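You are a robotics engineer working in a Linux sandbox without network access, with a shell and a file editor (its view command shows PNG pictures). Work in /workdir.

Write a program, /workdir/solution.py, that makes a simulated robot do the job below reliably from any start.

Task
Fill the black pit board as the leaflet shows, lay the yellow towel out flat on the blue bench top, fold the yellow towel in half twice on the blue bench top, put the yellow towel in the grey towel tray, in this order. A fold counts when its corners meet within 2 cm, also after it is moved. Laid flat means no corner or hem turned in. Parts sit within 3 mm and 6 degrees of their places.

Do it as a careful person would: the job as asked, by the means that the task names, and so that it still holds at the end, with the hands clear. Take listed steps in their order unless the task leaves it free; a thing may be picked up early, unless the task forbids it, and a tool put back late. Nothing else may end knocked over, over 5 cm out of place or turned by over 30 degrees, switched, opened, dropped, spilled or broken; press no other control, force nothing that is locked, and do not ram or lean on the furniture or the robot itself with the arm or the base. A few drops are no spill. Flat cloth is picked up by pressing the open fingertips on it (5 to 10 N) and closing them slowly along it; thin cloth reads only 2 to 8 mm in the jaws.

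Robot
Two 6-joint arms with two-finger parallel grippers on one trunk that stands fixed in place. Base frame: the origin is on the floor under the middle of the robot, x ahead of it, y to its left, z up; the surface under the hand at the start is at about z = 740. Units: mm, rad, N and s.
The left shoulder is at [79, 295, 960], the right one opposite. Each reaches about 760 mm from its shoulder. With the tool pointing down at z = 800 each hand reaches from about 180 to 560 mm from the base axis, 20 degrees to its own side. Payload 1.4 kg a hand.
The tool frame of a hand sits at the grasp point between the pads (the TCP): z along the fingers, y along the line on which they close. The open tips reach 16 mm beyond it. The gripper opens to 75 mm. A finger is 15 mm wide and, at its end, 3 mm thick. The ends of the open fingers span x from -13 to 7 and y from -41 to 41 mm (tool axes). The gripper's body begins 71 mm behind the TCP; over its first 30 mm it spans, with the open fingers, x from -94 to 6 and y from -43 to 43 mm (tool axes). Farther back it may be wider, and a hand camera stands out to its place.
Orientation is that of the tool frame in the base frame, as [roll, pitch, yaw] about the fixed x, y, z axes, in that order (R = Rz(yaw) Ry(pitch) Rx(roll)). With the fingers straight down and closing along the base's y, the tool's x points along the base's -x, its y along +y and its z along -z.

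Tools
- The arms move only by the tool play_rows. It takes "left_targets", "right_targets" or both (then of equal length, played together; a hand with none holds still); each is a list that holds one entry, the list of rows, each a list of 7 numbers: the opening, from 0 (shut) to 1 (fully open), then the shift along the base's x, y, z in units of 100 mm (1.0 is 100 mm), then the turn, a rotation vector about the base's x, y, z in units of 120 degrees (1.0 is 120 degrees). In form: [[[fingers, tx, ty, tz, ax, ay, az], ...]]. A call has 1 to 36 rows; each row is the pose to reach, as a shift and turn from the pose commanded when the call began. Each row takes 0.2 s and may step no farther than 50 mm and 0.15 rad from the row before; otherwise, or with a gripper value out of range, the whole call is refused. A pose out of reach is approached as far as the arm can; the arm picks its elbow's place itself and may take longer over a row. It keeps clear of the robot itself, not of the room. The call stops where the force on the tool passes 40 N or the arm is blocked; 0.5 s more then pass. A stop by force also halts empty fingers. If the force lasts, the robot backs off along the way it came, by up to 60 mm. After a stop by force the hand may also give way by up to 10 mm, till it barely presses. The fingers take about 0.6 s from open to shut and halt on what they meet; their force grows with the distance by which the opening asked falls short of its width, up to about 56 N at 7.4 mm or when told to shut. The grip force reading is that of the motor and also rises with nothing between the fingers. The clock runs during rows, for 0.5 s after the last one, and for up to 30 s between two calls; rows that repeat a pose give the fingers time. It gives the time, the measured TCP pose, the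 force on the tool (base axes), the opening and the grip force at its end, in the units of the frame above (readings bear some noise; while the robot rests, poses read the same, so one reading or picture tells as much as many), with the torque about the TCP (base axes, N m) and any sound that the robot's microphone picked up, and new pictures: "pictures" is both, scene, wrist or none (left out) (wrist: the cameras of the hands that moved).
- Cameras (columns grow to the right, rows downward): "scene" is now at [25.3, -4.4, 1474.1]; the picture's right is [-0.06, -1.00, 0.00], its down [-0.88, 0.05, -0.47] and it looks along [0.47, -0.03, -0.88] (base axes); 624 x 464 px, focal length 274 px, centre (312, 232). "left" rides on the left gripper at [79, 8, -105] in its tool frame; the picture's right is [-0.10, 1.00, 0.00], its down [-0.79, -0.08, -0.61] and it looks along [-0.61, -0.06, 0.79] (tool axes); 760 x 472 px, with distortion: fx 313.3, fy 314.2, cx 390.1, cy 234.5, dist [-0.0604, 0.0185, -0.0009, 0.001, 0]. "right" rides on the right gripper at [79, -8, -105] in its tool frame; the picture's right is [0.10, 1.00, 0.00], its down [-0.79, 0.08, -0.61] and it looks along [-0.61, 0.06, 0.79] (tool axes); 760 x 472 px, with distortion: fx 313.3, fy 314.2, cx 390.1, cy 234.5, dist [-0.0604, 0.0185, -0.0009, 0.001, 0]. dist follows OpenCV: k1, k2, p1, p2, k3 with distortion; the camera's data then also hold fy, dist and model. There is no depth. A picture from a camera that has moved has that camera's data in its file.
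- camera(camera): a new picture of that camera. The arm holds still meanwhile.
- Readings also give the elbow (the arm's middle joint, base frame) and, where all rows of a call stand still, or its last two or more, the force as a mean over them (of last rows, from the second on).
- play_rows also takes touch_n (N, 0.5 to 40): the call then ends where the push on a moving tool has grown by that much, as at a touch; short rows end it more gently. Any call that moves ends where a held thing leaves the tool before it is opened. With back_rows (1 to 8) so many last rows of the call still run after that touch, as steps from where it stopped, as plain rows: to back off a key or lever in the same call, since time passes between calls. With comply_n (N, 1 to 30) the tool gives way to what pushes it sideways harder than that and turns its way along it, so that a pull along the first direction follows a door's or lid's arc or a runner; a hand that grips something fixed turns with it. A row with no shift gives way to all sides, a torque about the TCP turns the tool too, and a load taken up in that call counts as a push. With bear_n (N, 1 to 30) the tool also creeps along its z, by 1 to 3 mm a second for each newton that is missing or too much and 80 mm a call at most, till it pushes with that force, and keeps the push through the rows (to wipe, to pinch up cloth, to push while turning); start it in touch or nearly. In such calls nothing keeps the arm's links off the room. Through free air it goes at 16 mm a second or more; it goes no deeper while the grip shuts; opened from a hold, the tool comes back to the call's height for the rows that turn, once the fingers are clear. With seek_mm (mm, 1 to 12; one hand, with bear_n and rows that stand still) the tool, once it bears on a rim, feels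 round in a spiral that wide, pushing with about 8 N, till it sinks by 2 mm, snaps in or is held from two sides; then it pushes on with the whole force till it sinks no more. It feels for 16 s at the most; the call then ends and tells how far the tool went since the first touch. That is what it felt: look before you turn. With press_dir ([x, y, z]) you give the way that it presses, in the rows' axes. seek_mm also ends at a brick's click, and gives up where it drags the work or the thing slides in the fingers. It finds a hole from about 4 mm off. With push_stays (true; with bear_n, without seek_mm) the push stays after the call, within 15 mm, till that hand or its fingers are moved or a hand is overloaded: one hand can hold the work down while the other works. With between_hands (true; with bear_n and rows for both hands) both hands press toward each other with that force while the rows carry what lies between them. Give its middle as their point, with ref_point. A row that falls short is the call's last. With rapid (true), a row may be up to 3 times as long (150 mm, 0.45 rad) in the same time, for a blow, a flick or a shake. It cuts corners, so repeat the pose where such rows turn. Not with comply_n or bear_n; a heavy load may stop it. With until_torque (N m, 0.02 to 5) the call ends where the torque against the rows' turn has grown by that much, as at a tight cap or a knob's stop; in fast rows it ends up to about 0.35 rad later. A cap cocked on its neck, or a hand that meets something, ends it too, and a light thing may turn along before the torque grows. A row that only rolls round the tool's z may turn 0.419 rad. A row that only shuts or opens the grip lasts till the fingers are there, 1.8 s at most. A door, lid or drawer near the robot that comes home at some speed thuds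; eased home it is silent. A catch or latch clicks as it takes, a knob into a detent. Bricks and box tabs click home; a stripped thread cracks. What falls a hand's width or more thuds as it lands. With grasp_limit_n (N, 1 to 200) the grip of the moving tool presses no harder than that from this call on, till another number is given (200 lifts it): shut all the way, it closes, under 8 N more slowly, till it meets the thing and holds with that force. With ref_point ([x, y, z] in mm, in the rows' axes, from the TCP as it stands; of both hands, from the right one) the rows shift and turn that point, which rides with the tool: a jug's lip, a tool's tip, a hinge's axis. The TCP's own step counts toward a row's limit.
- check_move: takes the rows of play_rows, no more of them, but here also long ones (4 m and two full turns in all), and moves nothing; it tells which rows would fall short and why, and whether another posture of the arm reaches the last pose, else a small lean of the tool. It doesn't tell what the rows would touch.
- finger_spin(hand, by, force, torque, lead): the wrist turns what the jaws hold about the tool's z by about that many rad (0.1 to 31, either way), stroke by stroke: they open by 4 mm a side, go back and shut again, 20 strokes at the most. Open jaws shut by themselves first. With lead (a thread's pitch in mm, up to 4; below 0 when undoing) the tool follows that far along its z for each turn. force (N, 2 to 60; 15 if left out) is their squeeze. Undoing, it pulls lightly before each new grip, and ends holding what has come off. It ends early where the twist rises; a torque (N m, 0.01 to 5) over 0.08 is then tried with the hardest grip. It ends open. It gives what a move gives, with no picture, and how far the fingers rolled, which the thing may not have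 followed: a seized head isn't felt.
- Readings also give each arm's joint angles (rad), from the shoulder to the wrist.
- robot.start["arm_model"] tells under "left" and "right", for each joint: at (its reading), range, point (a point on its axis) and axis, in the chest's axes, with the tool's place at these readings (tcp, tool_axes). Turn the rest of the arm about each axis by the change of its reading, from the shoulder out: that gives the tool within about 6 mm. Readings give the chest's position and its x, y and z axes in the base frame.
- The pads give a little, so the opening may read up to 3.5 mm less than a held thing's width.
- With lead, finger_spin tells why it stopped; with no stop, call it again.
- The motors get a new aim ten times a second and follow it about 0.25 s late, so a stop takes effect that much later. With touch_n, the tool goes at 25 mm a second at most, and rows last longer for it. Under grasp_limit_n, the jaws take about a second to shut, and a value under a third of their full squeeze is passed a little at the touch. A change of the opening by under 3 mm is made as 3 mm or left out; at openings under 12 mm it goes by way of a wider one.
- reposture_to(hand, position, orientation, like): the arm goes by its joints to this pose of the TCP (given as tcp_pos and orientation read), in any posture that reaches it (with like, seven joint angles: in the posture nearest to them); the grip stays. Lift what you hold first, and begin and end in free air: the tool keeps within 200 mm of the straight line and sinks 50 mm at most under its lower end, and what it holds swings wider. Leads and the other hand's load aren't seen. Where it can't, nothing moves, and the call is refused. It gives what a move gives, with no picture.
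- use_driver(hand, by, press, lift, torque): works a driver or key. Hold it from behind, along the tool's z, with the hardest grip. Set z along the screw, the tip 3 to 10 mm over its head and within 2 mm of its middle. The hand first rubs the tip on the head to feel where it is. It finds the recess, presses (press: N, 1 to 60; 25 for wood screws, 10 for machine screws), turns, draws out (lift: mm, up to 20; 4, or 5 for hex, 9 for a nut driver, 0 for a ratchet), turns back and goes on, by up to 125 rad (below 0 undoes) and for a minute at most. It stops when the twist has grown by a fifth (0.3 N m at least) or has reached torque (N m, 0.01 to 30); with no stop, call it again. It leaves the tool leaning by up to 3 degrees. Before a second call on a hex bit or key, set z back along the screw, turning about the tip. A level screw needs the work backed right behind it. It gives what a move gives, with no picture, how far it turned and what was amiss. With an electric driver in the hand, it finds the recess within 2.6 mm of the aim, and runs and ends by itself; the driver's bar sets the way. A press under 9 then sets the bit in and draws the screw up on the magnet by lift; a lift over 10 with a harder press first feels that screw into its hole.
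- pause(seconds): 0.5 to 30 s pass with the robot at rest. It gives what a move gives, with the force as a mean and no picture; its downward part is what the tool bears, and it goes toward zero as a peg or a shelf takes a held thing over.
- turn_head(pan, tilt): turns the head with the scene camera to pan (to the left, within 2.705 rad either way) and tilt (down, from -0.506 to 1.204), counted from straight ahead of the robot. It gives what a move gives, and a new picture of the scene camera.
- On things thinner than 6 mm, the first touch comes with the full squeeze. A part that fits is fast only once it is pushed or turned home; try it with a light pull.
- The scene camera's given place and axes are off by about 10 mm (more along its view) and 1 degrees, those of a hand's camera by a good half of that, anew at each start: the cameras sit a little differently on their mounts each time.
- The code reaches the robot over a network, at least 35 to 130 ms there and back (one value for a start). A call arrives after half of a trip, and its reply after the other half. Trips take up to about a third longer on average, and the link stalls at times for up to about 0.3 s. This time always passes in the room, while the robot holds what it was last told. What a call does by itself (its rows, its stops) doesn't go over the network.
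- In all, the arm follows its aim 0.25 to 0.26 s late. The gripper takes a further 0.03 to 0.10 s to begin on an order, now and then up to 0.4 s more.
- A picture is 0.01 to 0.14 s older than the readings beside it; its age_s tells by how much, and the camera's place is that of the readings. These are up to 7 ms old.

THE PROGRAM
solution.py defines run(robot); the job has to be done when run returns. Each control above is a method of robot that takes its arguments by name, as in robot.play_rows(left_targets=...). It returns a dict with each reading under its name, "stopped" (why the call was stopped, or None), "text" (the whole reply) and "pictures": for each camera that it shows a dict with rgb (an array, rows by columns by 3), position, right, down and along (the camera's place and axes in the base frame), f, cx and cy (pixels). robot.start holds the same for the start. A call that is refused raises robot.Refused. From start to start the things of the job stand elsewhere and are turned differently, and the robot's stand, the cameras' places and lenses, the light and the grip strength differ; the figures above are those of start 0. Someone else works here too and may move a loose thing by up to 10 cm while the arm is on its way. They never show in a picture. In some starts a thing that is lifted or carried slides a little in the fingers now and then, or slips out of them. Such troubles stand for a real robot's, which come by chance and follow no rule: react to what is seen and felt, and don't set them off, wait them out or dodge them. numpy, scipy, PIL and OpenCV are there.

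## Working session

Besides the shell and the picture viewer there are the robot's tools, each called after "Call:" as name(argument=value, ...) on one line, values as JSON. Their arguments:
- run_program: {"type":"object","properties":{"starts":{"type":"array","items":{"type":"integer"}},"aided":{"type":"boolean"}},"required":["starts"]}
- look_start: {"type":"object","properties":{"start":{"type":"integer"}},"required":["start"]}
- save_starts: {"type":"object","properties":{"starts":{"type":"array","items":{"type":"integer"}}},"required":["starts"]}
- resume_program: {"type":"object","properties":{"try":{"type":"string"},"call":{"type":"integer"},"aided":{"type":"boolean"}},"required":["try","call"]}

Start 0 reads:
time: 0.0
left_tcp_pos: [332.0, 211.7, 961.6]
left_orientation: [-3.135, -0.005, 3.141]
left_ft_force: [0.6, -0.2, -1.7]
left_torque: [0.0, -0.02, 0.0]
left_gripper_width: 75.0
left_finger_force: 0.0
left_joint angles: [0.269, 0.218, 0.0, 1.656, 1.269, 1.564, 0.269]
left_elbow: [134.0, 279.9, 1218.1]
right_tcp_pos: [265.0, -64.6, 998.6]
right_orientation: [3.141, -0.002, -3.14]
right_ft_force: [0.9, 0.1, -0.4]
right_torque: [-0.04, -0.01, -0.02]
right_gripper_width: 75.0
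right_finger_force: 0.1
right_joint angles: [0.757, 0.276, 0.0, 1.438, 1.429, 1.569, 0.756]
right_elbow: [127.1, -237.1, 1214.0]
chest position: [-0.0, -0.0, 959.9]
chest axes: [[1.0, 0.0, 0.0], [0.0, 1.0, 0.0], [0.0, 0.0, 1.0]]
head pan, tilt: [-0.061, 1.08]
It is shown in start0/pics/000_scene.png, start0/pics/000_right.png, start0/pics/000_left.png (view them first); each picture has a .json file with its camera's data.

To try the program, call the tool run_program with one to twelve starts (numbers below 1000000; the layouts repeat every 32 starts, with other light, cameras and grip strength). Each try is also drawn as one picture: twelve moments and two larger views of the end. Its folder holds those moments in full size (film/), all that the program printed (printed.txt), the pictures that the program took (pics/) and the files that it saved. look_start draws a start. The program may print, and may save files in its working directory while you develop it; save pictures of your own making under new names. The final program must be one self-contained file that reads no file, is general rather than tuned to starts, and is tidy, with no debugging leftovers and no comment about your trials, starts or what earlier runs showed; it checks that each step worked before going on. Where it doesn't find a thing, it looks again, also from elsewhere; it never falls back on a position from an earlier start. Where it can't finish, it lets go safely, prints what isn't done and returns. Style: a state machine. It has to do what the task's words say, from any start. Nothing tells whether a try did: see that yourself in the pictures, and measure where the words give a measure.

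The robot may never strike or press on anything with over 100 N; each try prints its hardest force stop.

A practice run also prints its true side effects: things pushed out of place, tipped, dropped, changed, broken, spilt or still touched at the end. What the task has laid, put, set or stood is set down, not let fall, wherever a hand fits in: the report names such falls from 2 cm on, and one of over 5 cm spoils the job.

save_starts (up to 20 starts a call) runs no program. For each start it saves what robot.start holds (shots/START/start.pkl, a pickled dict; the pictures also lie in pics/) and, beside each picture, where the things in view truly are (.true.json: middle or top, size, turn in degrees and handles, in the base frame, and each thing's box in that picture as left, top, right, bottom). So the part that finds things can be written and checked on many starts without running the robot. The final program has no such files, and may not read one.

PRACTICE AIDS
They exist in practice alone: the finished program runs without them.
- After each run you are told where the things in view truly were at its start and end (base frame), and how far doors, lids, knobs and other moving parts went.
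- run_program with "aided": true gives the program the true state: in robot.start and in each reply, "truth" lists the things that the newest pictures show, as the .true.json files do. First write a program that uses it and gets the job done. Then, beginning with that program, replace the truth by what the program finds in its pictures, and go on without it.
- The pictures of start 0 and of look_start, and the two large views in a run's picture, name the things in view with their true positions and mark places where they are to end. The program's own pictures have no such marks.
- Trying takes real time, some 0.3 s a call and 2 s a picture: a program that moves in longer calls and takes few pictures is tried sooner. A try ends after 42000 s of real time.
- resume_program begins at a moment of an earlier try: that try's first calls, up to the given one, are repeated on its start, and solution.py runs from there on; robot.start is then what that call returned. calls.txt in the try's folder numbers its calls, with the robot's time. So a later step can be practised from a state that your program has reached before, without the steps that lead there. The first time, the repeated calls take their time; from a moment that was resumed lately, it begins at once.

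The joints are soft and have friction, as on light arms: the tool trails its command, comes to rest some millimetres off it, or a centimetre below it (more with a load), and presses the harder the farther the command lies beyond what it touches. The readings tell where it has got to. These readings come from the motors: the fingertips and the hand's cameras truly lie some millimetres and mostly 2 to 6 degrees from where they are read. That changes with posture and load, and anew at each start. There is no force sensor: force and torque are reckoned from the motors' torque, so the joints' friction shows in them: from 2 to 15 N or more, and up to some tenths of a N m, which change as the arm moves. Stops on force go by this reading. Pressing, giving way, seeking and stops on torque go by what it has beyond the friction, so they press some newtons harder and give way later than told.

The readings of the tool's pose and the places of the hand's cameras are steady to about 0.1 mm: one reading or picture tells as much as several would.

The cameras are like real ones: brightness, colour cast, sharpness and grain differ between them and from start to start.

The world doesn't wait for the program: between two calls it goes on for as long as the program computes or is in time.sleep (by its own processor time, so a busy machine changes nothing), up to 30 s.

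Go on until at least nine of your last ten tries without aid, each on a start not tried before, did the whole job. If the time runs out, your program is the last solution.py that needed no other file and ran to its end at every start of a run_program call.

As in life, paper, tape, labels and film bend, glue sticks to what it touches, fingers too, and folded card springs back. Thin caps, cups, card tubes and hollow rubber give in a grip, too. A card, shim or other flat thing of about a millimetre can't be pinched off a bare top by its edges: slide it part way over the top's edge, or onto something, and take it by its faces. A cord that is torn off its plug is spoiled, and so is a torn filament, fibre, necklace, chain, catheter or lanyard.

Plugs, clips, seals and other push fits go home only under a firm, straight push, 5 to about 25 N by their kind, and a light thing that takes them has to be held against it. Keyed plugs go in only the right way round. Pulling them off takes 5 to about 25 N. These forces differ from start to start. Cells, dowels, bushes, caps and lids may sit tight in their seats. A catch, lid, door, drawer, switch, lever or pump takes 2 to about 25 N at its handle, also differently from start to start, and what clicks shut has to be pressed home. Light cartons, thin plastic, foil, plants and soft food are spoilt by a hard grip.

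```bash
cd /workdir; ls -laR . | head -50; cat start0/pics/*.json; nproc; free -g; python3 -c "import numpy, scipy, cv2, PIL, sys; print(sys.version, numpy.__version__, scipy.__version__, cv2.__version__, PIL.__version__)"
```

```text
.:
total 16
drwxr-xr-x  4 agent agent 4096 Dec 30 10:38 .
drwxr-xr-x 22 root  root  4096 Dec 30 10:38 ..
drwxr-xr-x  2 agent agent 4096 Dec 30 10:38 pics
drwxr-xr-x  3 agent agent 4096 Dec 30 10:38 start0

./pics:
total 8
drwxr-xr-x 2 agent agent 4096 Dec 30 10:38 .
drwxr-xr-x 4 agent agent 4096 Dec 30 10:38 ..

./start0:
total 12
drwxr-xr-x 3 agent agent 4096 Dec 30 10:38 .
drwxr-xr-x 4 agent agent 4096 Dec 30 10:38 ..
drwxr-xr-x 2 agent agent 4096 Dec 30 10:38 pics

./start0/pics:
total 1428
drwxr-xr-x 2 agent agent   4096 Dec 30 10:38 .
drwxr-xr-x 3 agent agent   4096 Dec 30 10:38 ..
-rw-r--r-- 1 agent agent    274 Jan  1  1970 000_left.json
-rw-r--r-- 1 agent agent 502557 Jan  1  1970 000_left.png
-rw-r--r-- 1 agent agent    272 Jan  1  1970 000_right.json
-rw-r--r-- 1 agent agent 515924 Jan  1  1970 000_right.png
-rw-r--r-- 1 agent agent    195 Jan  1  1970 000_scene.json
-rw-r--r-- 1 agent agent 421361 Jan  1  1970 000_scene.png
{"position": [253.6, 219.6, 1066.2], "right": [0.0971, 0.9953, -0.0057], "down": [0.7896, -0.0736, 0.6092], "along": [0.6059, -0.0636, -0.793], "f": 313.3, "cx": 390.1, "cy": 234.5, "fy": 314.2, "dist": [-0.0604, 0.0185, -0.0009, 0.001, 0], "model": "radial", "age_s": 0.11}{"position": [186.0, -71.6, 1102.5], "right": [-0.0992, 0.995, 0.0016], "down": [0.7878, 0.0775, 0.611], "along": [0.6079, 0.0618, -0.7916], "f": 313.3, "cx": 390.1, "cy": 234.5, "fy": 314.2, "dist": [-0.0604, 0.0185, -0.0009, 0.001, 0], "model": "radial", "age_s": 0.129}{"position": [25.3, -4.4, 1474.1], "right": [-0.0615, -0.9981, 0.0], "down":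 [-0.8808, 0.0543, -0.4703], "along": [0.4694, -0.0289, -0.8825], "f": 273.5, "cx": 312.0, "cy": 232.0, "age_s": 0.112}2
               total        used        free      shared  buff/cache   available
Mem:               3           0           3           0           0           3
Swap:              0           0           0
3.13.15 (main, Aug  5 2026, 12:25:43) [GCC 15.3.0] 2.3.5 1.16.1 4.12.0 12.3.0
```

View /workdir/start0/pics/000_scene.png

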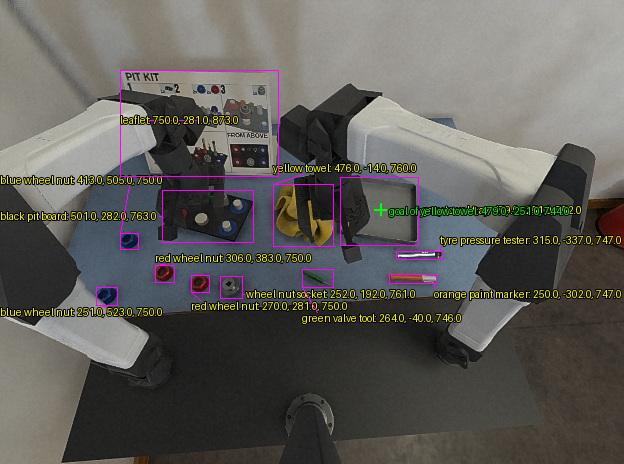

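View /workdir/start0/pics/000_left.png

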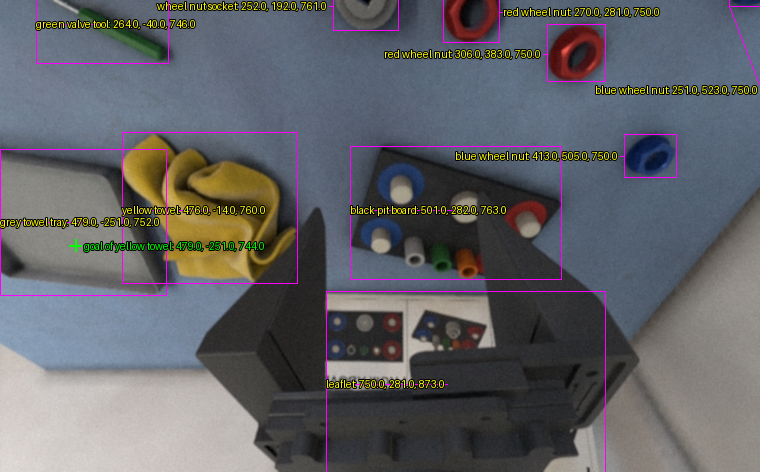

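View /workdir/start0/pics/000_right.png

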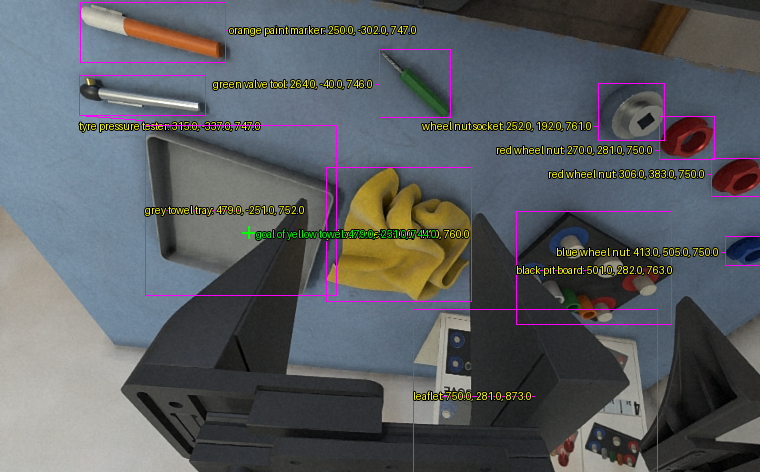

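Call:
save_starts(starts=[0,1,2,3,4,5,6,7,8,9,10,11,12,13,14,15,16,17,18,19])

```text
shots/0: start.pkl, pics/000_scene.true.json, pics/000_right.true.json, pics/000_left.true.json
shots/1: start.pkl, pics/000_scene.true.json, pics/000_right.true.json, pics/000_left.true.json
shots/2: start.pkl, pics/000_scene.true.json, pics/000_right.true.json, pics/000_left.true.json
shots/3: start.pkl, pics/000_scene.true.json, pics/000_right.true.json, pics/000_left.true.json
shots/4: start.pkl, pics/000_scene.true.json, pics/000_right.true.json, pics/000_left.true.json
shots/5: start.pkl, pics/000_scene.true.json, pics/000_right.true.json, pics/000_left.true.json
shots/6: start.pkl, pics/000_scene.true.json, pics/000_right.true.json, pics/000_left.true.json
shots/7: start.pkl, pics/000_scene.true.json, pics/000_right.true.json, pics/000_left.true.json
shots/8: start.pkl, pics/000_scene.true.json, pics/000_right.true.json, pics/000_left.true.json
shots/9: start.pkl, pics/000_scene.true.json, pics/000_right.true.json, pics/000_left.true.json
shots/10: start.pkl, pics/000_scene.true.json, pics/000_right.true.json, pics/000_left.true.json
shots/11: start.pkl, pics/000_scene.true.json, pics/000_right.true.json, pics/000_left.true.json
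shots/12: start.pkl, pics/000_scene.true.json, pics/000_right.true.json, pics/000_left.true.json
shots/13: start.pkl, pics/000_scene.true.json, pics/000_right.true.json, pics/000_left.true.json
shots/14: start.pkl, pics/000_scene.true.json, pics/000_right.true.json, pics/000_left.true.json
shots/15: start.pkl, pics/000_scene.true.json, pics/000_right.true.json, pics/000_left.true.json
shots/16: start.pkl, pics/000_scene.true.json, pics/000_right.true.json, pics/000_left.true.json
shots/17: start.pkl, pics/000_scene.true.json, pics/000_right.true.json, pics/000_left.true.json
shots/18: start.pkl, pics/000_scene.true.json, pics/000_right.true.json, pics/000_left.true.json
shots/19: start.pkl, pics/000_scene.true.json, pics/000_right.true.json, pics/000_left.true.json
```

Call:
look_start(start=1)

```text
time: 0.0
left_tcp_pos: [218.7, 508.0, 961.6]
left_orientation: [3.129, 0.0, 3.142]
left_ft_force: [-1.0, 0.0, 0.8]
left_torque: [-0.01, 0.02, 0.0]
left_gripper_width: 75.0
left_finger_force: 0.0
left_joint angles: [-0.792, 0.066, 0.0, 1.831, 1.237, 1.58, -0.792]
left_elbow: [85.9, 326.9, 1223.0]
right_tcp_pos: [272.2, -30.0, 961.4]
right_orientation: [-3.138, 0.004, 3.142]
right_ft_force: [-0.4, -0.3, -0.1]
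right_torque: [-0.01, 0.03, -0.02]
right_gripper_width: 75.0
right_finger_force: 0.0
right_joint angles: [0.813, 0.387, 0.0, 1.435, 1.319, 1.574, 0.813]
right_elbow: [141.8, -212.9, 1204.1]
chest position: [-0.1, -0.2, 960.1]
chest axes: [[1.0, 0.0004, 0.0], [-0.0004, 1.0, 0.0], [0.0, 0.0, 1.0]]
head pan, tilt: [0.049, 1.009]
pictures: runs/002_start1/pics/000_scene.png, runs/002_start1/pics/000_right.png, runs/002_start1/pics/000_left.png
```

Call:
save_starts(starts=[20,21,22,23,24,25,26,27,28,29,30,31])

```text
shots/20: start.pkl, pics/000_scene.true.json, pics/000_right.true.json, pics/000_left.true.json
shots/21: start.pkl, pics/000_scene.true.json, pics/000_right.true.json, pics/000_left.true.json
shots/22: start.pkl, pics/000_scene.true.json, pics/000_right.true.json, pics/000_left.true.json
shots/23: start.pkl, pics/000_scene.true.json, pics/000_right.true.json, pics/000_left.true.json
shots/24: start.pkl, pics/000_scene.true.json, pics/000_right.true.json, pics/000_left.true.json
shots/25: start.pkl, pics/000_scene.true.json, pics/000_right.true.json, pics/000_left.true.json
shots/26: start.pkl, pics/000_scene.true.json, pics/000_right.true.json, pics/000_left.true.json
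shots/27: start.pkl, pics/000_scene.true.json, pics/000_right.true.json, pics/000_left.true.json
shots/28: start.pkl, pics/000_scene.true.json, pics/000_right.true.json, pics/000_left.true.json
shots/29: start.pkl, pics/000_scene.true.json, pics/000_right.true.json, pics/000_left.true.json
shots/30: start.pkl, pics/000_scene.true.json, pics/000_right.true.json, pics/000_left.true.json
shots/31: start.pkl, pics/000_scene.true.json, pics/000_right.true.json, pics/000_left.true.json
```

```bash
cd /workdir; ls -R shots/0 runs; cat shots/0/pics/000_scene.true.json; python3 -c "
import pickle
d=pickle.load(open('shots/0/start.pkl','rb'))
for k,v in d.items():
    if k=='pictures':
        for c,p in v.items(): print(c,{a:(b if a!='rgb' else b.shape) for a,b in p.items()})
    else: print(k,repr(v))
"
```

```text
runs:
002_start1

runs/002_start1:
pics

runs/002_start1/pics:
000_left.json
000_left.png
000_right.json
000_right.png
000_scene.json
000_scene.png

shots/0:
pics
start.pkl

shots/0/pics:
000_left.json
000_left.png
000_left.true.json
000_right.json
000_right.png
000_right.true.json
000_scene.json
000_scene.png
000_scene.true.json
{"time_s": 0.0, "things": [{"name": "black pit board", "centre": [501.0, 282.0, 763.0], "size": [236.0, 148.0, 46.0], "yaw": -110.0, "tilt": 0, "foot_top_z": [740.0, 786.0], "box": [162, 190, 253, 242]}, {"name": "red wheel nut", "centre": [270.0, 281.0, 750.0], "size": [46.0, 46.0, 20.0], "yaw": -126.0, "tilt": 0, "foot_top_z": [740.0, 760.0], "box": [191, 275, 209, 292]}, {"name": "red wheel nut", "centre": [306.0, 383.0, 750.0], "size": [46.0, 46.0, 20.0], "yaw": -76.0, "tilt": 0, "foot_top_z": [740.0, 760.0], "box": [155, 265, 174, 282]}, {"name": "blue wheel nut", "centre": [413.0, 505.0, 750.0], "size": [46.0, 46.0, 20.0], "yaw": 158.0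, "tilt": 0, "foot_top_z": [740.0, 760.0], "box": [120, 233, 138, 249]}, {"name": "blue wheel nut", "centre": [251.0, 523.0, 750.0], "size": [46.0, 46.0, 20.0], "yaw": -13.0, "tilt": 0, "foot_top_z": [740.0, 760.0], "box": [96, 287, 117, 305]}, {"name": "wheel nut socket", "centre": [252.0, 192.0, 761.0], "size": [50.0, 51.0, 42.0], "yaw": -31.0, "tilt": 0, "foot_top_z": [740.0, 782.0], "box": [220, 276, 242, 298]}, {"name": "orange paint marker", "centre": [250.0, -302.0, 747.0], "size": [16.0, 18.0, 126.0], "yaw": -7.0, "tilt": 90, "foot_top_z": [735.0, 759.0], "box": [389, 274, 436, 283]}, {"name": "green valve tool", "centre": [264.0, -40.0, 746.0], "size": [13.0, 13.0, 92.0], "yaw": 139.0, "tilt": 90, "foot_top_z": [740.0, 753.0], "box": [302, 269, 333, 287]}, {"name": "tyre pressure tester", "centre": [315.0, -337.0, 747.0], "size": [17.0, 23.0, 128.0], "yaw": -7.0, "tilt": 89, "foot_top_z": [735.0, 759.0], "box": [396, 251, 442, 259]}, {"name": "yellow towel", "centre": [476.0, -14.0, 760.0], "corners": [[375.0, -74.0, 758.0], [583.0, -130.0, 743.0], [582.0, 43.0, 759.0], [430.0, 68.0, 752.0]], "top_z": 804.0, "own_corners": [[446.0, 18.0, 743.0], [364.0, -53.0, 743.0], [583.0, -130.0, 743.0], [488.0, 82.0, 764.0]], "lies_open": 0.41, "box": [273, 184, 333, 246]}, {"name": "tray", "top": [479.0, -251.0, 744.0], "size": [220.0, 210.0], "yaw": -103.0}, {"name": "grey towel tray", "centre": [479.0, -251.0, 752.0], "size": [226.0, 216.0, 25.0], "yaw": -103.0, "tilt": 0, "foot_top_z": [740.0, 765.0], "box": [340, 177, 418, 245]}, {"name": "leaflet", "centre": [750.0, 281.0, 873.0], "size": [420.0, 193.0, 265.0], "yaw": -95.0, "tilt": 0, "foot_top_z": [740.0, 1005.0], "box": [120, 70, 278, 176]}]}stopped None
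text 'time: 0.0\nleft_tcp_pos: [332.0, 211.7, 961.6]\nleft_orientation: [-3.135, -0.005, 3.141]\nleft_ft_force: [0.6, -0.2, -1.7]\nleft_torque: [0.0, -0.02, 0.0]\nleft_gripper_width: 75.0\nleft_finger_force: 0.0\nleft_joint angles: [0.269, 0.218, 0.0, 1.656, 1.269, 1.564, 0.269]\nleft_elbow: [134.0, 279.9, 1218.1]\nright_tcp_pos: [265.0, -64.6, 998.6]\nright_orientation: [3.141, -0.002, -3.14]\nright_ft_force: [0.9, 0.1, -0.4]\nright_torque: [-0.04, -0.01, -0.02]\nright_gripper_width: 75.0\nright_finger_force: 0.1\nright_joint angles: [0.757, 0.276, 0.0, 1.438, 1.429, 1.569, 0.756]\nright_elbow: [127.1, -237.1, 1214.0]\nchest position: [-0.0, -0.0, 959.9]\nchest axes: [[1.0, 0.0, 0.0], [0.0, 1.0, 0.0], [0.0, 0.0, 1.0]]\nhead pan, tilt: [-0.061, 1.08]'
time 0.0
left_tcp_pos [332.0, 211.7, 961.6]
left_orientation [-3.135, -0.005, 3.141]
left_ft_force [0.6, -0.2, -1.7]
left_torque [0.0, -0.02, 0.0]
left_gripper_width 75.0
left_finger_force 0.0
left_joint angles [0.269, 0.218, 0.0, 1.656, 1.269, 1.564, 0.269]
left_elbow [134.0, 279.9, 1218.1]
right_tcp_pos [265.0, -64.6, 998.6]
right_orientation [3.141, -0.002, -3.14]
right_ft_force [0.9, 0.1, -0.4]
right_torque [-0.04, -0.01, -0.02]
right_gripper_width 75.0
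right_finger_force 0.1
right_joint angles [0.757, 0.276, 0.0, 1.438, 1.429, 1.569, 0.756]
right_elbow [127.1, -237.1, 1214.0]
chest position [-0.0, -0.0, 959.9]
chest axes [[1.0, 0.0, 0.0], [0.0, 1.0, 0.0], [0.0, 0.0, 1.0]]
head pan, tilt [-0.061, 1.08]
scene {'position': array([  25.3,   -4.4, 1474.1]), 'right': array([-0.0615, -0.9981,  0.    ]), 'down': array([-0.8808,  0.0543, -0.4703]), 'along': array([ 0.4694, -0.0289, -0.8825]), 'f': 273.5, 'cx': 312.0, 'cy': 232.0, 'age_s': 0.112, 'rgb': (464, 624, 3)}
right {'position': array([ 186. ,  -71.6, 1102.5]), 'right': array([-0.0992,  0.995 ,  0.0016]), 'down': array([0.7878, 0.0775, 0.611 ]), 'along': array([ 0.6079,  0.0618, -0.7916]), 'f': 313.3, 'cx': 390.1, 'cy': 234.5, 'fy': 314.2, 'dist': array([-0.0604,  0.0185, -0.0009,  0.001 ,  0.    ]), 'model': 'radial', 'age_s': 0.129, 'rgb': (472, 760, 3)}
left {'position': array([ 253.6,  219.6, 1066.2]), 'right': array([ 0.0971,  0.9953, -0.0057]), 'down': array([ 0.7896, -0.0736,  0.6092]), 'along': array([ 0.6059, -0.0636, -0.793 ]), 'f': 313.3, 'cx': 390.1, 'cy': 234.5, 'fy': 314.2, 'dist': array([-0.0604,  0.0185, -0.0009,  0.001 ,  0.    ]), 'model': 'radial', 'age_s': 0.11, 'rgb': (472, 760, 3)}
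arm_model {'left': {'at': [0.26826, 0.21799, 0.0, 1.65667, 1.26955, 1.56364, 0.26896], 'range': [[-2.58309, 3.01942], [-1.53589, 2.05949], [0.0, 0.0], [0.03491, 3.05433], [-1.53589, 1.53589], [0.03491, 3.10669], [-2.05949, 2.05949]], 'point': [[60.0, 300.0, -40.9], [79.3, 294.7, 0.0], [79.3, 294.7, 0.0], [134.3, 279.5, 257.8], [377.0, 212.8, 241.7], [415.0, 202.4, 167.6], [376.7, 212.7, 132.4]], 'axis': [[0.0, 0.0, -1.0], [0.2651, 0.9642, 0.0], [0.0, 0.0, 0.0], [0.2651, 0.9642, 0.0], [0.2651, 0.9642, 0.0], [0.9642, -0.2651, -0.0026], [0.0044, 0.0062, 1.0]], 'slides': [False, False, False, False, False, False, False], 'tcp': [332.1, 211.8, 1.6], 'tool_axes': [[-1.0, -0.0008, 0.0044], [-0.0008, 1.0, -0.0062], [-0.0044, -0.0062, -1.0]]}, 'right': {'at': [0.7573, 0.27524, 0.0, 1.43763, 1.4296, 1.56905, 0.75538], 'range': [[-2.58309, 3.01942], [-1.53589, 2.05949], [0.0, 0.0], [0.03491, 3.05433], [-1.53589, 1.53589], [0.03491, 3.10669], [-2.05949, 2.05949]], 'point': [[60.0, -300.0, -40.9], [74.5, -286.2, 0.0], [74.5, -286.2, 0.0], [126.7, -236.9, 254.1], [309.1, -64.5, 278.7], [337.8, -37.4, 204.7], [309.0, -64.5, 169.4]], 'axis': [[0.0, 0.0, 1.0], [-0.6869, 0.7267, 0.0], [0.0, 0.0, 0.0], [-0.6869, 0.7267, 0.0], [-0.6869, 0.7267, 0.0], [-0.7267, -0.6869, 0.0009], [-0.0018, 0.0006, -1.0]], 'slides': [False, False, False, False, False, False, False], 'tcp': [264.8, -64.6, 38.5], 'tool_axes': [[-1.0, -0.0019, 0.0018], [-0.0019, 1.0, 0.0006], [-0.0018, 0.0006, -1.0]]}}
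```

View /workdir/runs/002_start1/pics/000_scene.png

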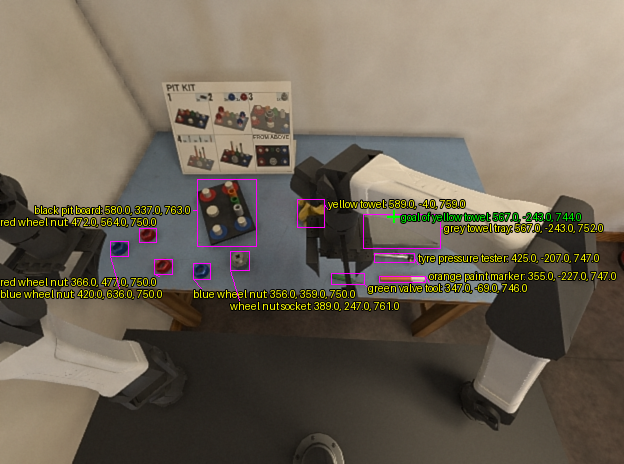

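```bash
cd /workdir; mkdir -p tmp; cat > tmp/mont.py <<'E'
import pickle, json, cv2, numpy as np
for g in range(4):
    ims=[]
    for s in range(g*8,g*8+8):
        d=pickle.load(open(f'shots/{s}/start.pkl','rb'))
        im=d['pictures']['scene']['rgb'][:,:,::-1].copy()[30:380]
        cv2.putText(im,str(s),(5,25),0,0.9,(0,0,255),2)
        ims.append(im)
    cv2.imwrite(f'tmp/m{g}.png',np.vstack([np.hstack(ims[i:i+2]) for i in range(0,8,2)]))
for s in range(32):
    T={}
    for c in ['scene','left','right']:
        for t in json.load(open(f'shots/{s}/pics/000_{c}.true.json'))['things']:
            T[(t['name'],tuple(t.get('centre',t.get('top'))))]=t
    print(s,' | '.join(f"{k[0].replace('wheel ','').replace('pit ','')[:12]} {int(k[1][0])},{int(k[1][1])},{t.get('yaw','')}" for k,t in T.items() if k[0]!='tray'))
E
python3 tmp/mont.py
```

```text
0 black board 501,282,-110.0 | red nut 270,281,-126.0 | red nut 306,383,-76.0 | blue nut 413,505,158.0 | blue nut 251,523,-13.0 | nut socket 252,192,-31.0 | orange paint 250,-302,-7.0 | green valve  264,-40,139.0 | tyre pressur 315,-337,-7.0 | yellow towel 476,-14, | grey towel t 479,-251,-103.0 | leaflet 750,281,-95.0
1 black board 580,337,-154.0 | red nut 366,477,8.0 | red nut 472,564,-87.0 | blue nut 356,359,19.0 | blue nut 420,636,39.0 | nut socket 389,247,28.0 | orange paint 355,-227,2.0 | green valve  347,-69,160.0 | tyre pressur 425,-207,-9.0 | yellow towel 589,-4, | grey towel t 567,-243,-89.0
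2 black board 487,112,-71.0 | red nut 311,135,-105.0 | red nut 321,-8,18.0 | blue nut 368,-87,-165.0 | blue nut 315,250,164.0 | nut socket 339,414,81.0 | orange paint 272,-464,-36.0 | green valve  252,-153,140.0 | tyre pressur 360,-363,-11.0 | yellow towel 558,-171, | blue bench t 548,-120,-90.0 | grey towel t 550,-452,-114.0
3 black board 537,357,-106.0 | red nut 245,510,98.0 | red nut 339,53,170.0 | blue nut 271,302,84.0 | blue nut 386,390,13.0 | nut socket 358,225,152.0 | orange paint 288,-264,16.0 | green valve  244,48,-174.0 | tyre pressur 352,-159,-9.0 | yellow towel 501,45, | blue bench t 548,80,-90.0 | grey towel t 554,-218,-59.0
4 black board 594,250,-104.0 | red nut 509,493,-66.0 | red nut 367,432,-178.0 | blue nut 468,60,163.0 | blue nut 331,-16,155.0 | nut socket 407,325,-37.0 | orange paint 319,-450,-2.0 | green valve  281,-227,165.0 | tyre pressur 364,-334,-7.0 | yellow towel 507,-131, | blue bench t 598,-70,-90.0 | grey towel t 545,-379,-108.0
5 black board 623,263,102.0 | red nut 435,-17,4.0 | red nut 443,410,-121.0 | blue nut 680,80,133.0 | blue nut 423,280,69.0 | nut socket 492,51,179.0 | orange paint 357,-328,4.0 | green valve  382,-169,-170.0 | tyre pressur 412,-402,-10.0 | yellow towel 541,-138, | blue bench t 648,-70,-90.0 | grey towel t 558,-325,-87.0
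6 black board 555,352,78.0 | red nut 357,228,-114.0 | red nut 395,102,27.0 | blue nut 573,146,166.0 | blue nut 351,297,91.0 | nut socket 279,202,-169.0 | orange paint 303,-238,9.0 | green valve  339,-34,-172.0 | tyre pressur 370,-249,-5.0 | yellow towel 553,-2, | grey towel t 523,-279,-85.0
7 black board 494,255,70.0 | red nut 340,594,-15.0 | red nut 257,293,-143.0 | blue nut 314,133,125.0 | blue nut 316,414,154.0 | nut socket 340,329,-7.0 | orange paint 242,-264,1.0 | green valve  252,-31,-177.0 | tyre pressur 316,-298,-12.0 | yellow towel 514,13, | blue bench t 548,30,-90.0 | grey towel t 501,-254,-59.0 | leaflet 725,384,-88.0
8 black board 454,257,-113.0 | red nut 276,284,-40.0 | red nut 290,40,23.0 | blue nut 318,451,175.0 | blue nut 256,128,-159.0 | nut socket 354,524,-158.0 | orange paint 242,-317,0.0 | green valve  314,-148,-179.0 | tyre pressur 328,-318,-24.0 | yellow towel 475,-71, | blue bench t 548,-20,-90.0 | grey towel t 555,-339,-71.0
9 black board 546,397,-122.0 | red nut 451,152,135.0 | red nut 315,344,8.0 | blue nut 376,-73,-61.0 | blue nut 350,486,132.0 | nut socket 612,180,-90.0 | orange paint 337,-238,-20.0 | green valve  288,-29,162.0 | tyre pressur 424,-261,19.0 | yellow towel 585,-21, | blue bench t 598,30,-90.0
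10 black board 480,262,-83.0 | red nut 278,167,-141.0 | red nut 320,269,-58.0 | blue nut 189,201,-12.0 | blue nut 323,36,-165.0 | nut socket 205,-104,-108.0 | orange paint 332,-525,3.0 | green valve  268,-201,160.0 | tyre pressur 314,-335,-14.0 | yellow towel 499,-157, | grey towel t 533,-473,-93.0
11 black board 463,277,-78.0 | red nut 233,343,-162.0 | red nut 196,78,74.0 | blue nut 275,89,71.0 | blue nut 313,475,7.0 | nut socket 309,214,151.0 | orange paint 198,-388,-10.0 | green valve  257,-230,153.0 | tyre pressur 306,-385,22.0 | yellow towel 394,20, | blue bench t 498,-20,-90.0 | leaflet 680,292,-88.0 | grey towel t 545,-379,-73.0
12 black board 579,301,98.0 | red nut 310,531,30.0 | red nut 403,247,-158.0 | blue nut 394,475,-123.0 | blue nut 393,161,-75.0 | nut socket 307,341,-170.0 | orange paint 317,-342,0.0 | green valve  376,-112,-161.0 | tyre pressur 373,-328,5.0 | yellow towel 512,2, | blue bench t 598,30,-90.0 | grey towel t 581,-256,-72.0
13 black board 525,69,173.0 | red nut 342,245,177.0 | red nut 425,362,-52.0 | blue nut 535,222,-153.0 | blue nut 302,418,17.0 | nut socket 343,-107,-162.0 | orange paint 313,-417,13.0 | green valve  327,-245,-158.0 | tyre pressur 390,-395,16.0 | yellow towel 548,-186, | blue bench t 598,-120,-90.0
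14 black board 573,216,72.0 | red nut 417,411,166.0 | red nut 389,128,-37.0 | blue nut 317,323,175.0 | blue nut 422,570,-150.0 | nut socket 406,228,-124.0 | orange paint 310,-282,-17.0 | green valve  285,-4,157.0 | tyre pressur 447,-295,-7.0 | yellow towel 570,-79, | blue bench t 598,-20,-90.0 | grey towel t 602,-335,-92.0
15 black board 528,266,68.0 | red nut 267,435,-25.0 | red nut 339,146,77.0 | blue nut 426,66,49.0 | blue nut 272,324,60.0 | nut socket 277,240,20.0 | orange paint 280,-421,9.0 | green valve  291,-207,167.0 | tyre pressur 345,-331,8.0 | yellow towel 492,-145, | blue bench t 548,-70,-90.0 | grey towel t 545,-389,-72.0
16 black board 572,188,142.0 | red nut 363,298,109.0 | red nut 459,525,57.0 | blue nut 589,409,14.0 | blue nut 369,93,1.0 | nut socket 437,-99,-77.0 | orange paint 363,-414,1.0 | green valve  433,-210,146.0 | tyre pressur 416,-380,-2.0 | yellow towel 574,-140, | blue bench t 648,-70,-90.0 | grey towel t 629,-397,-72.0
17 black board 507,109,3.0 | red nut 326,238,133.0 | red nut 328,12,-68.0 | blue nut 334,-112,-51.0 | blue nut 395,375,125.0 | nut socket 560,280,-158.0 | orange paint 282,-423,-1.0 | green valve  228,-272,172.0 | tyre pressur 324,-363,-6.0 | yellow towel 465,-149, | blue bench t 548,-120,-90.0 | grey towel t 505,-389,-101.0
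18 black board 587,244,-78.0 | red nut 326,248,99.0 | red nut 471,33,-158.0 | blue nut 329,7,48.0 | blue nut 307,368,82.0 | nut socket 342,-120,-14.0 | orange paint 321,-395,-12.0 | green valve  375,-245,178.0 | tyre pressur 394,-505,2.0 | yellow towel 584,-177, | blue bench t 598,-120,-90.0 | grey towel t 571,-403,-110.0
19 black board 438,321,74.0 | red nut 275,511,178.0 | red nut 255,40,-14.0 | blue nut 274,225,59.0 | blue nut 206,399,-157.0 | nut socket 278,322,3.0 | orange paint 230,-220,11.0 | green valve  276,-53,160.0 | tyre pressur 318,-297,3.0 | yellow towel 465,-16, | blue bench t 498,30,-90.0 | grey towel t 526,-254,-85.0 | leaflet 706,252,-86.0
20 black board 556,356,-162.0 | red nut 481,520,-69.0 | red nut 456,119,137.0 | blue nut 353,430,-7.0 | blue nut 356,167,-101.0 | nut socket 569,195,-68.0 | orange paint 417,-319,5.0 | green valve  354,-60,177.0 | tyre pressur 494,-332,18.0 | yellow towel 550,-31, | blue bench t 648,30,-90.0
21 black board 512,301,98.0 | red nut 380,501,179.0 | red nut 321,89,46.0 | blue nut 326,386,-14.0 | blue nut 369,308,-110.0 | nut socket 278,247,-109.0 | orange paint 254,-262,-11.0 | green valve  351,-35,-179.0 | tyre pressur 314,-217,-4.0 | yellow towel 490,-36, | blue bench t 548,30,-90.0 | grey towel t 470,-273,-85.0
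22 black board 486,289,-72.0 | red nut 248,324,-5.0 | red nut 263,144,29.0 | blue nut 330,517,136.0 | blue nut 292,441,108.0 | nut socket 329,277,-147.0 | orange paint 246,-290,-3.0 | green valve  261,-1,149.0 | tyre pressur 312,-246,2.0 | yellow towel 514,31, | blue bench t 548,30,-90.0 | grey towel t 471,-247,-97.0
23 black board 526,323,-119.0 | red nut 255,308,157.0 | red nut 409,506,-174.0 | blue nut 541,90,-92.0 | blue nut 398,131,-163.0 | nut socket 344,229,92.0 | orange paint 247,-368,-7.0 | green valve  248,-179,-169.0 | tyre pressur 326,-352,-18.0 | yellow towel 492,-66, | blue bench t 548,-20,-90.0 | grey towel t 592,-311,-120.0 | leaflet 762,280,-90.0
24 black board 560,485,91.0 | red nut 317,602,52.0 | red nut 420,505,94.0 | blue nut 424,309,-177.0 | blue nut 413,647,-120.0 | nut socket 336,279,-9.0 | orange paint 321,-150,-1.0 | green valve  357,91,151.0 | tyre pressur 376,-80,-6.0 | yellow towel 510,138, | blue bench t 598,180,-90.0 | grey towel t 570,-149,-107.0
25 black board 470,298,-78.0 | red nut 379,526,172.0 | red nut 211,241,-50.0 | blue nut 331,237,83.0 | blue nut 282,348,133.0 | nut socket 288,449,-132.0 | orange paint 210,-257,-1.0 | green valve  308,-160,-173.0 | tyre pressur 281,-289,-15.0 | yellow towel 461,13, | blue bench t 498,30,-90.0 | grey towel t 518,-211,-83.0
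26 black board 475,30,-107.0 | red nut 191,209,-120.0 | red nut 285,278,-141.0 | blue nut 320,9,147.0 | blue nut 304,134,-111.0 | nut socket 220,-116,124.0 | orange paint 204,-518,-15.0 | green valve  253,-291,173.0 | tyre pressur 264,-534,-8.0 | yellow towel 460,-240, | grey towel t 439,-480,-83.0
27 black board 562,479,2.0 | red nut 382,325,88.0 | red nut 561,338,-166.0 | blue nut 291,585,74.0 | blue nut 308,467,-95.0 | nut socket 315,259,84.0 | orange paint 299,-143,-12.0 | green valve  389,154,-3.0 | tyre pressur 372,-40,12.0 | yellow towel 491,150, | blue bench t 598,180,-90.0 | grey towel t 584,-95,-86.0
28 black board 550,136,-87.0 | red nut 243,-45,3.0 | red nut 345,72,40.0 | blue nut 331,-30,-50.0 | blue nut 296,280,-68.0 | nut socket 270,-138,95.0 | orange paint 328,-548,28.0 | green valve  378,-370,169.0 | tyre pressur 327,-403,8.0 | yellow towel 479,-176, | blue bench t 548,-170,-90.0 | grey towel t 539,-477,-75.0
29 black board 489,125,-24.0 | red nut 284,212,159.0 | red nut 250,49,-49.0 | blue nut 339,-157,-7.0 | blue nut 464,386,146.0 | nut socket 255,-131,165.0 | orange paint 358,-541,-9.0 | green valve  228,-242,164.0 | tyre pressur 325,-342,-24.0 | yellow towel 508,-161, | blue bench t 548,-120,-90.0
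30 black board 596,419,-99.0 | red nut 424,638,103.0 | red nut 444,406,-46.0 | blue nut 330,567,135.0 | blue nut 312,332,15.0 | nut socket 362,212,-58.0 | orange paint 301,-119,18.0 | green valve  392,55,-157.0 | tyre pressur 368,-110,-10.0 | yellow towel 543,134, | grey towel t 539,-184,-76.0
31 black board 561,204,-70.0 | red nut 367,198,6.0 | red nut 348,95,-151.0 | blue nut 487,9,48.0 | blue nut 368,428,-13.0 | nut socket 364,-132,124.0 | orange paint 309,-395,1.0 | green valve  386,-261,-173.0 | tyre pressur 370,-497,3.0 | yellow towel 547,-186, | blue bench t 598,-120,-90.0 | grey towel t 550,-401,-95.0
```

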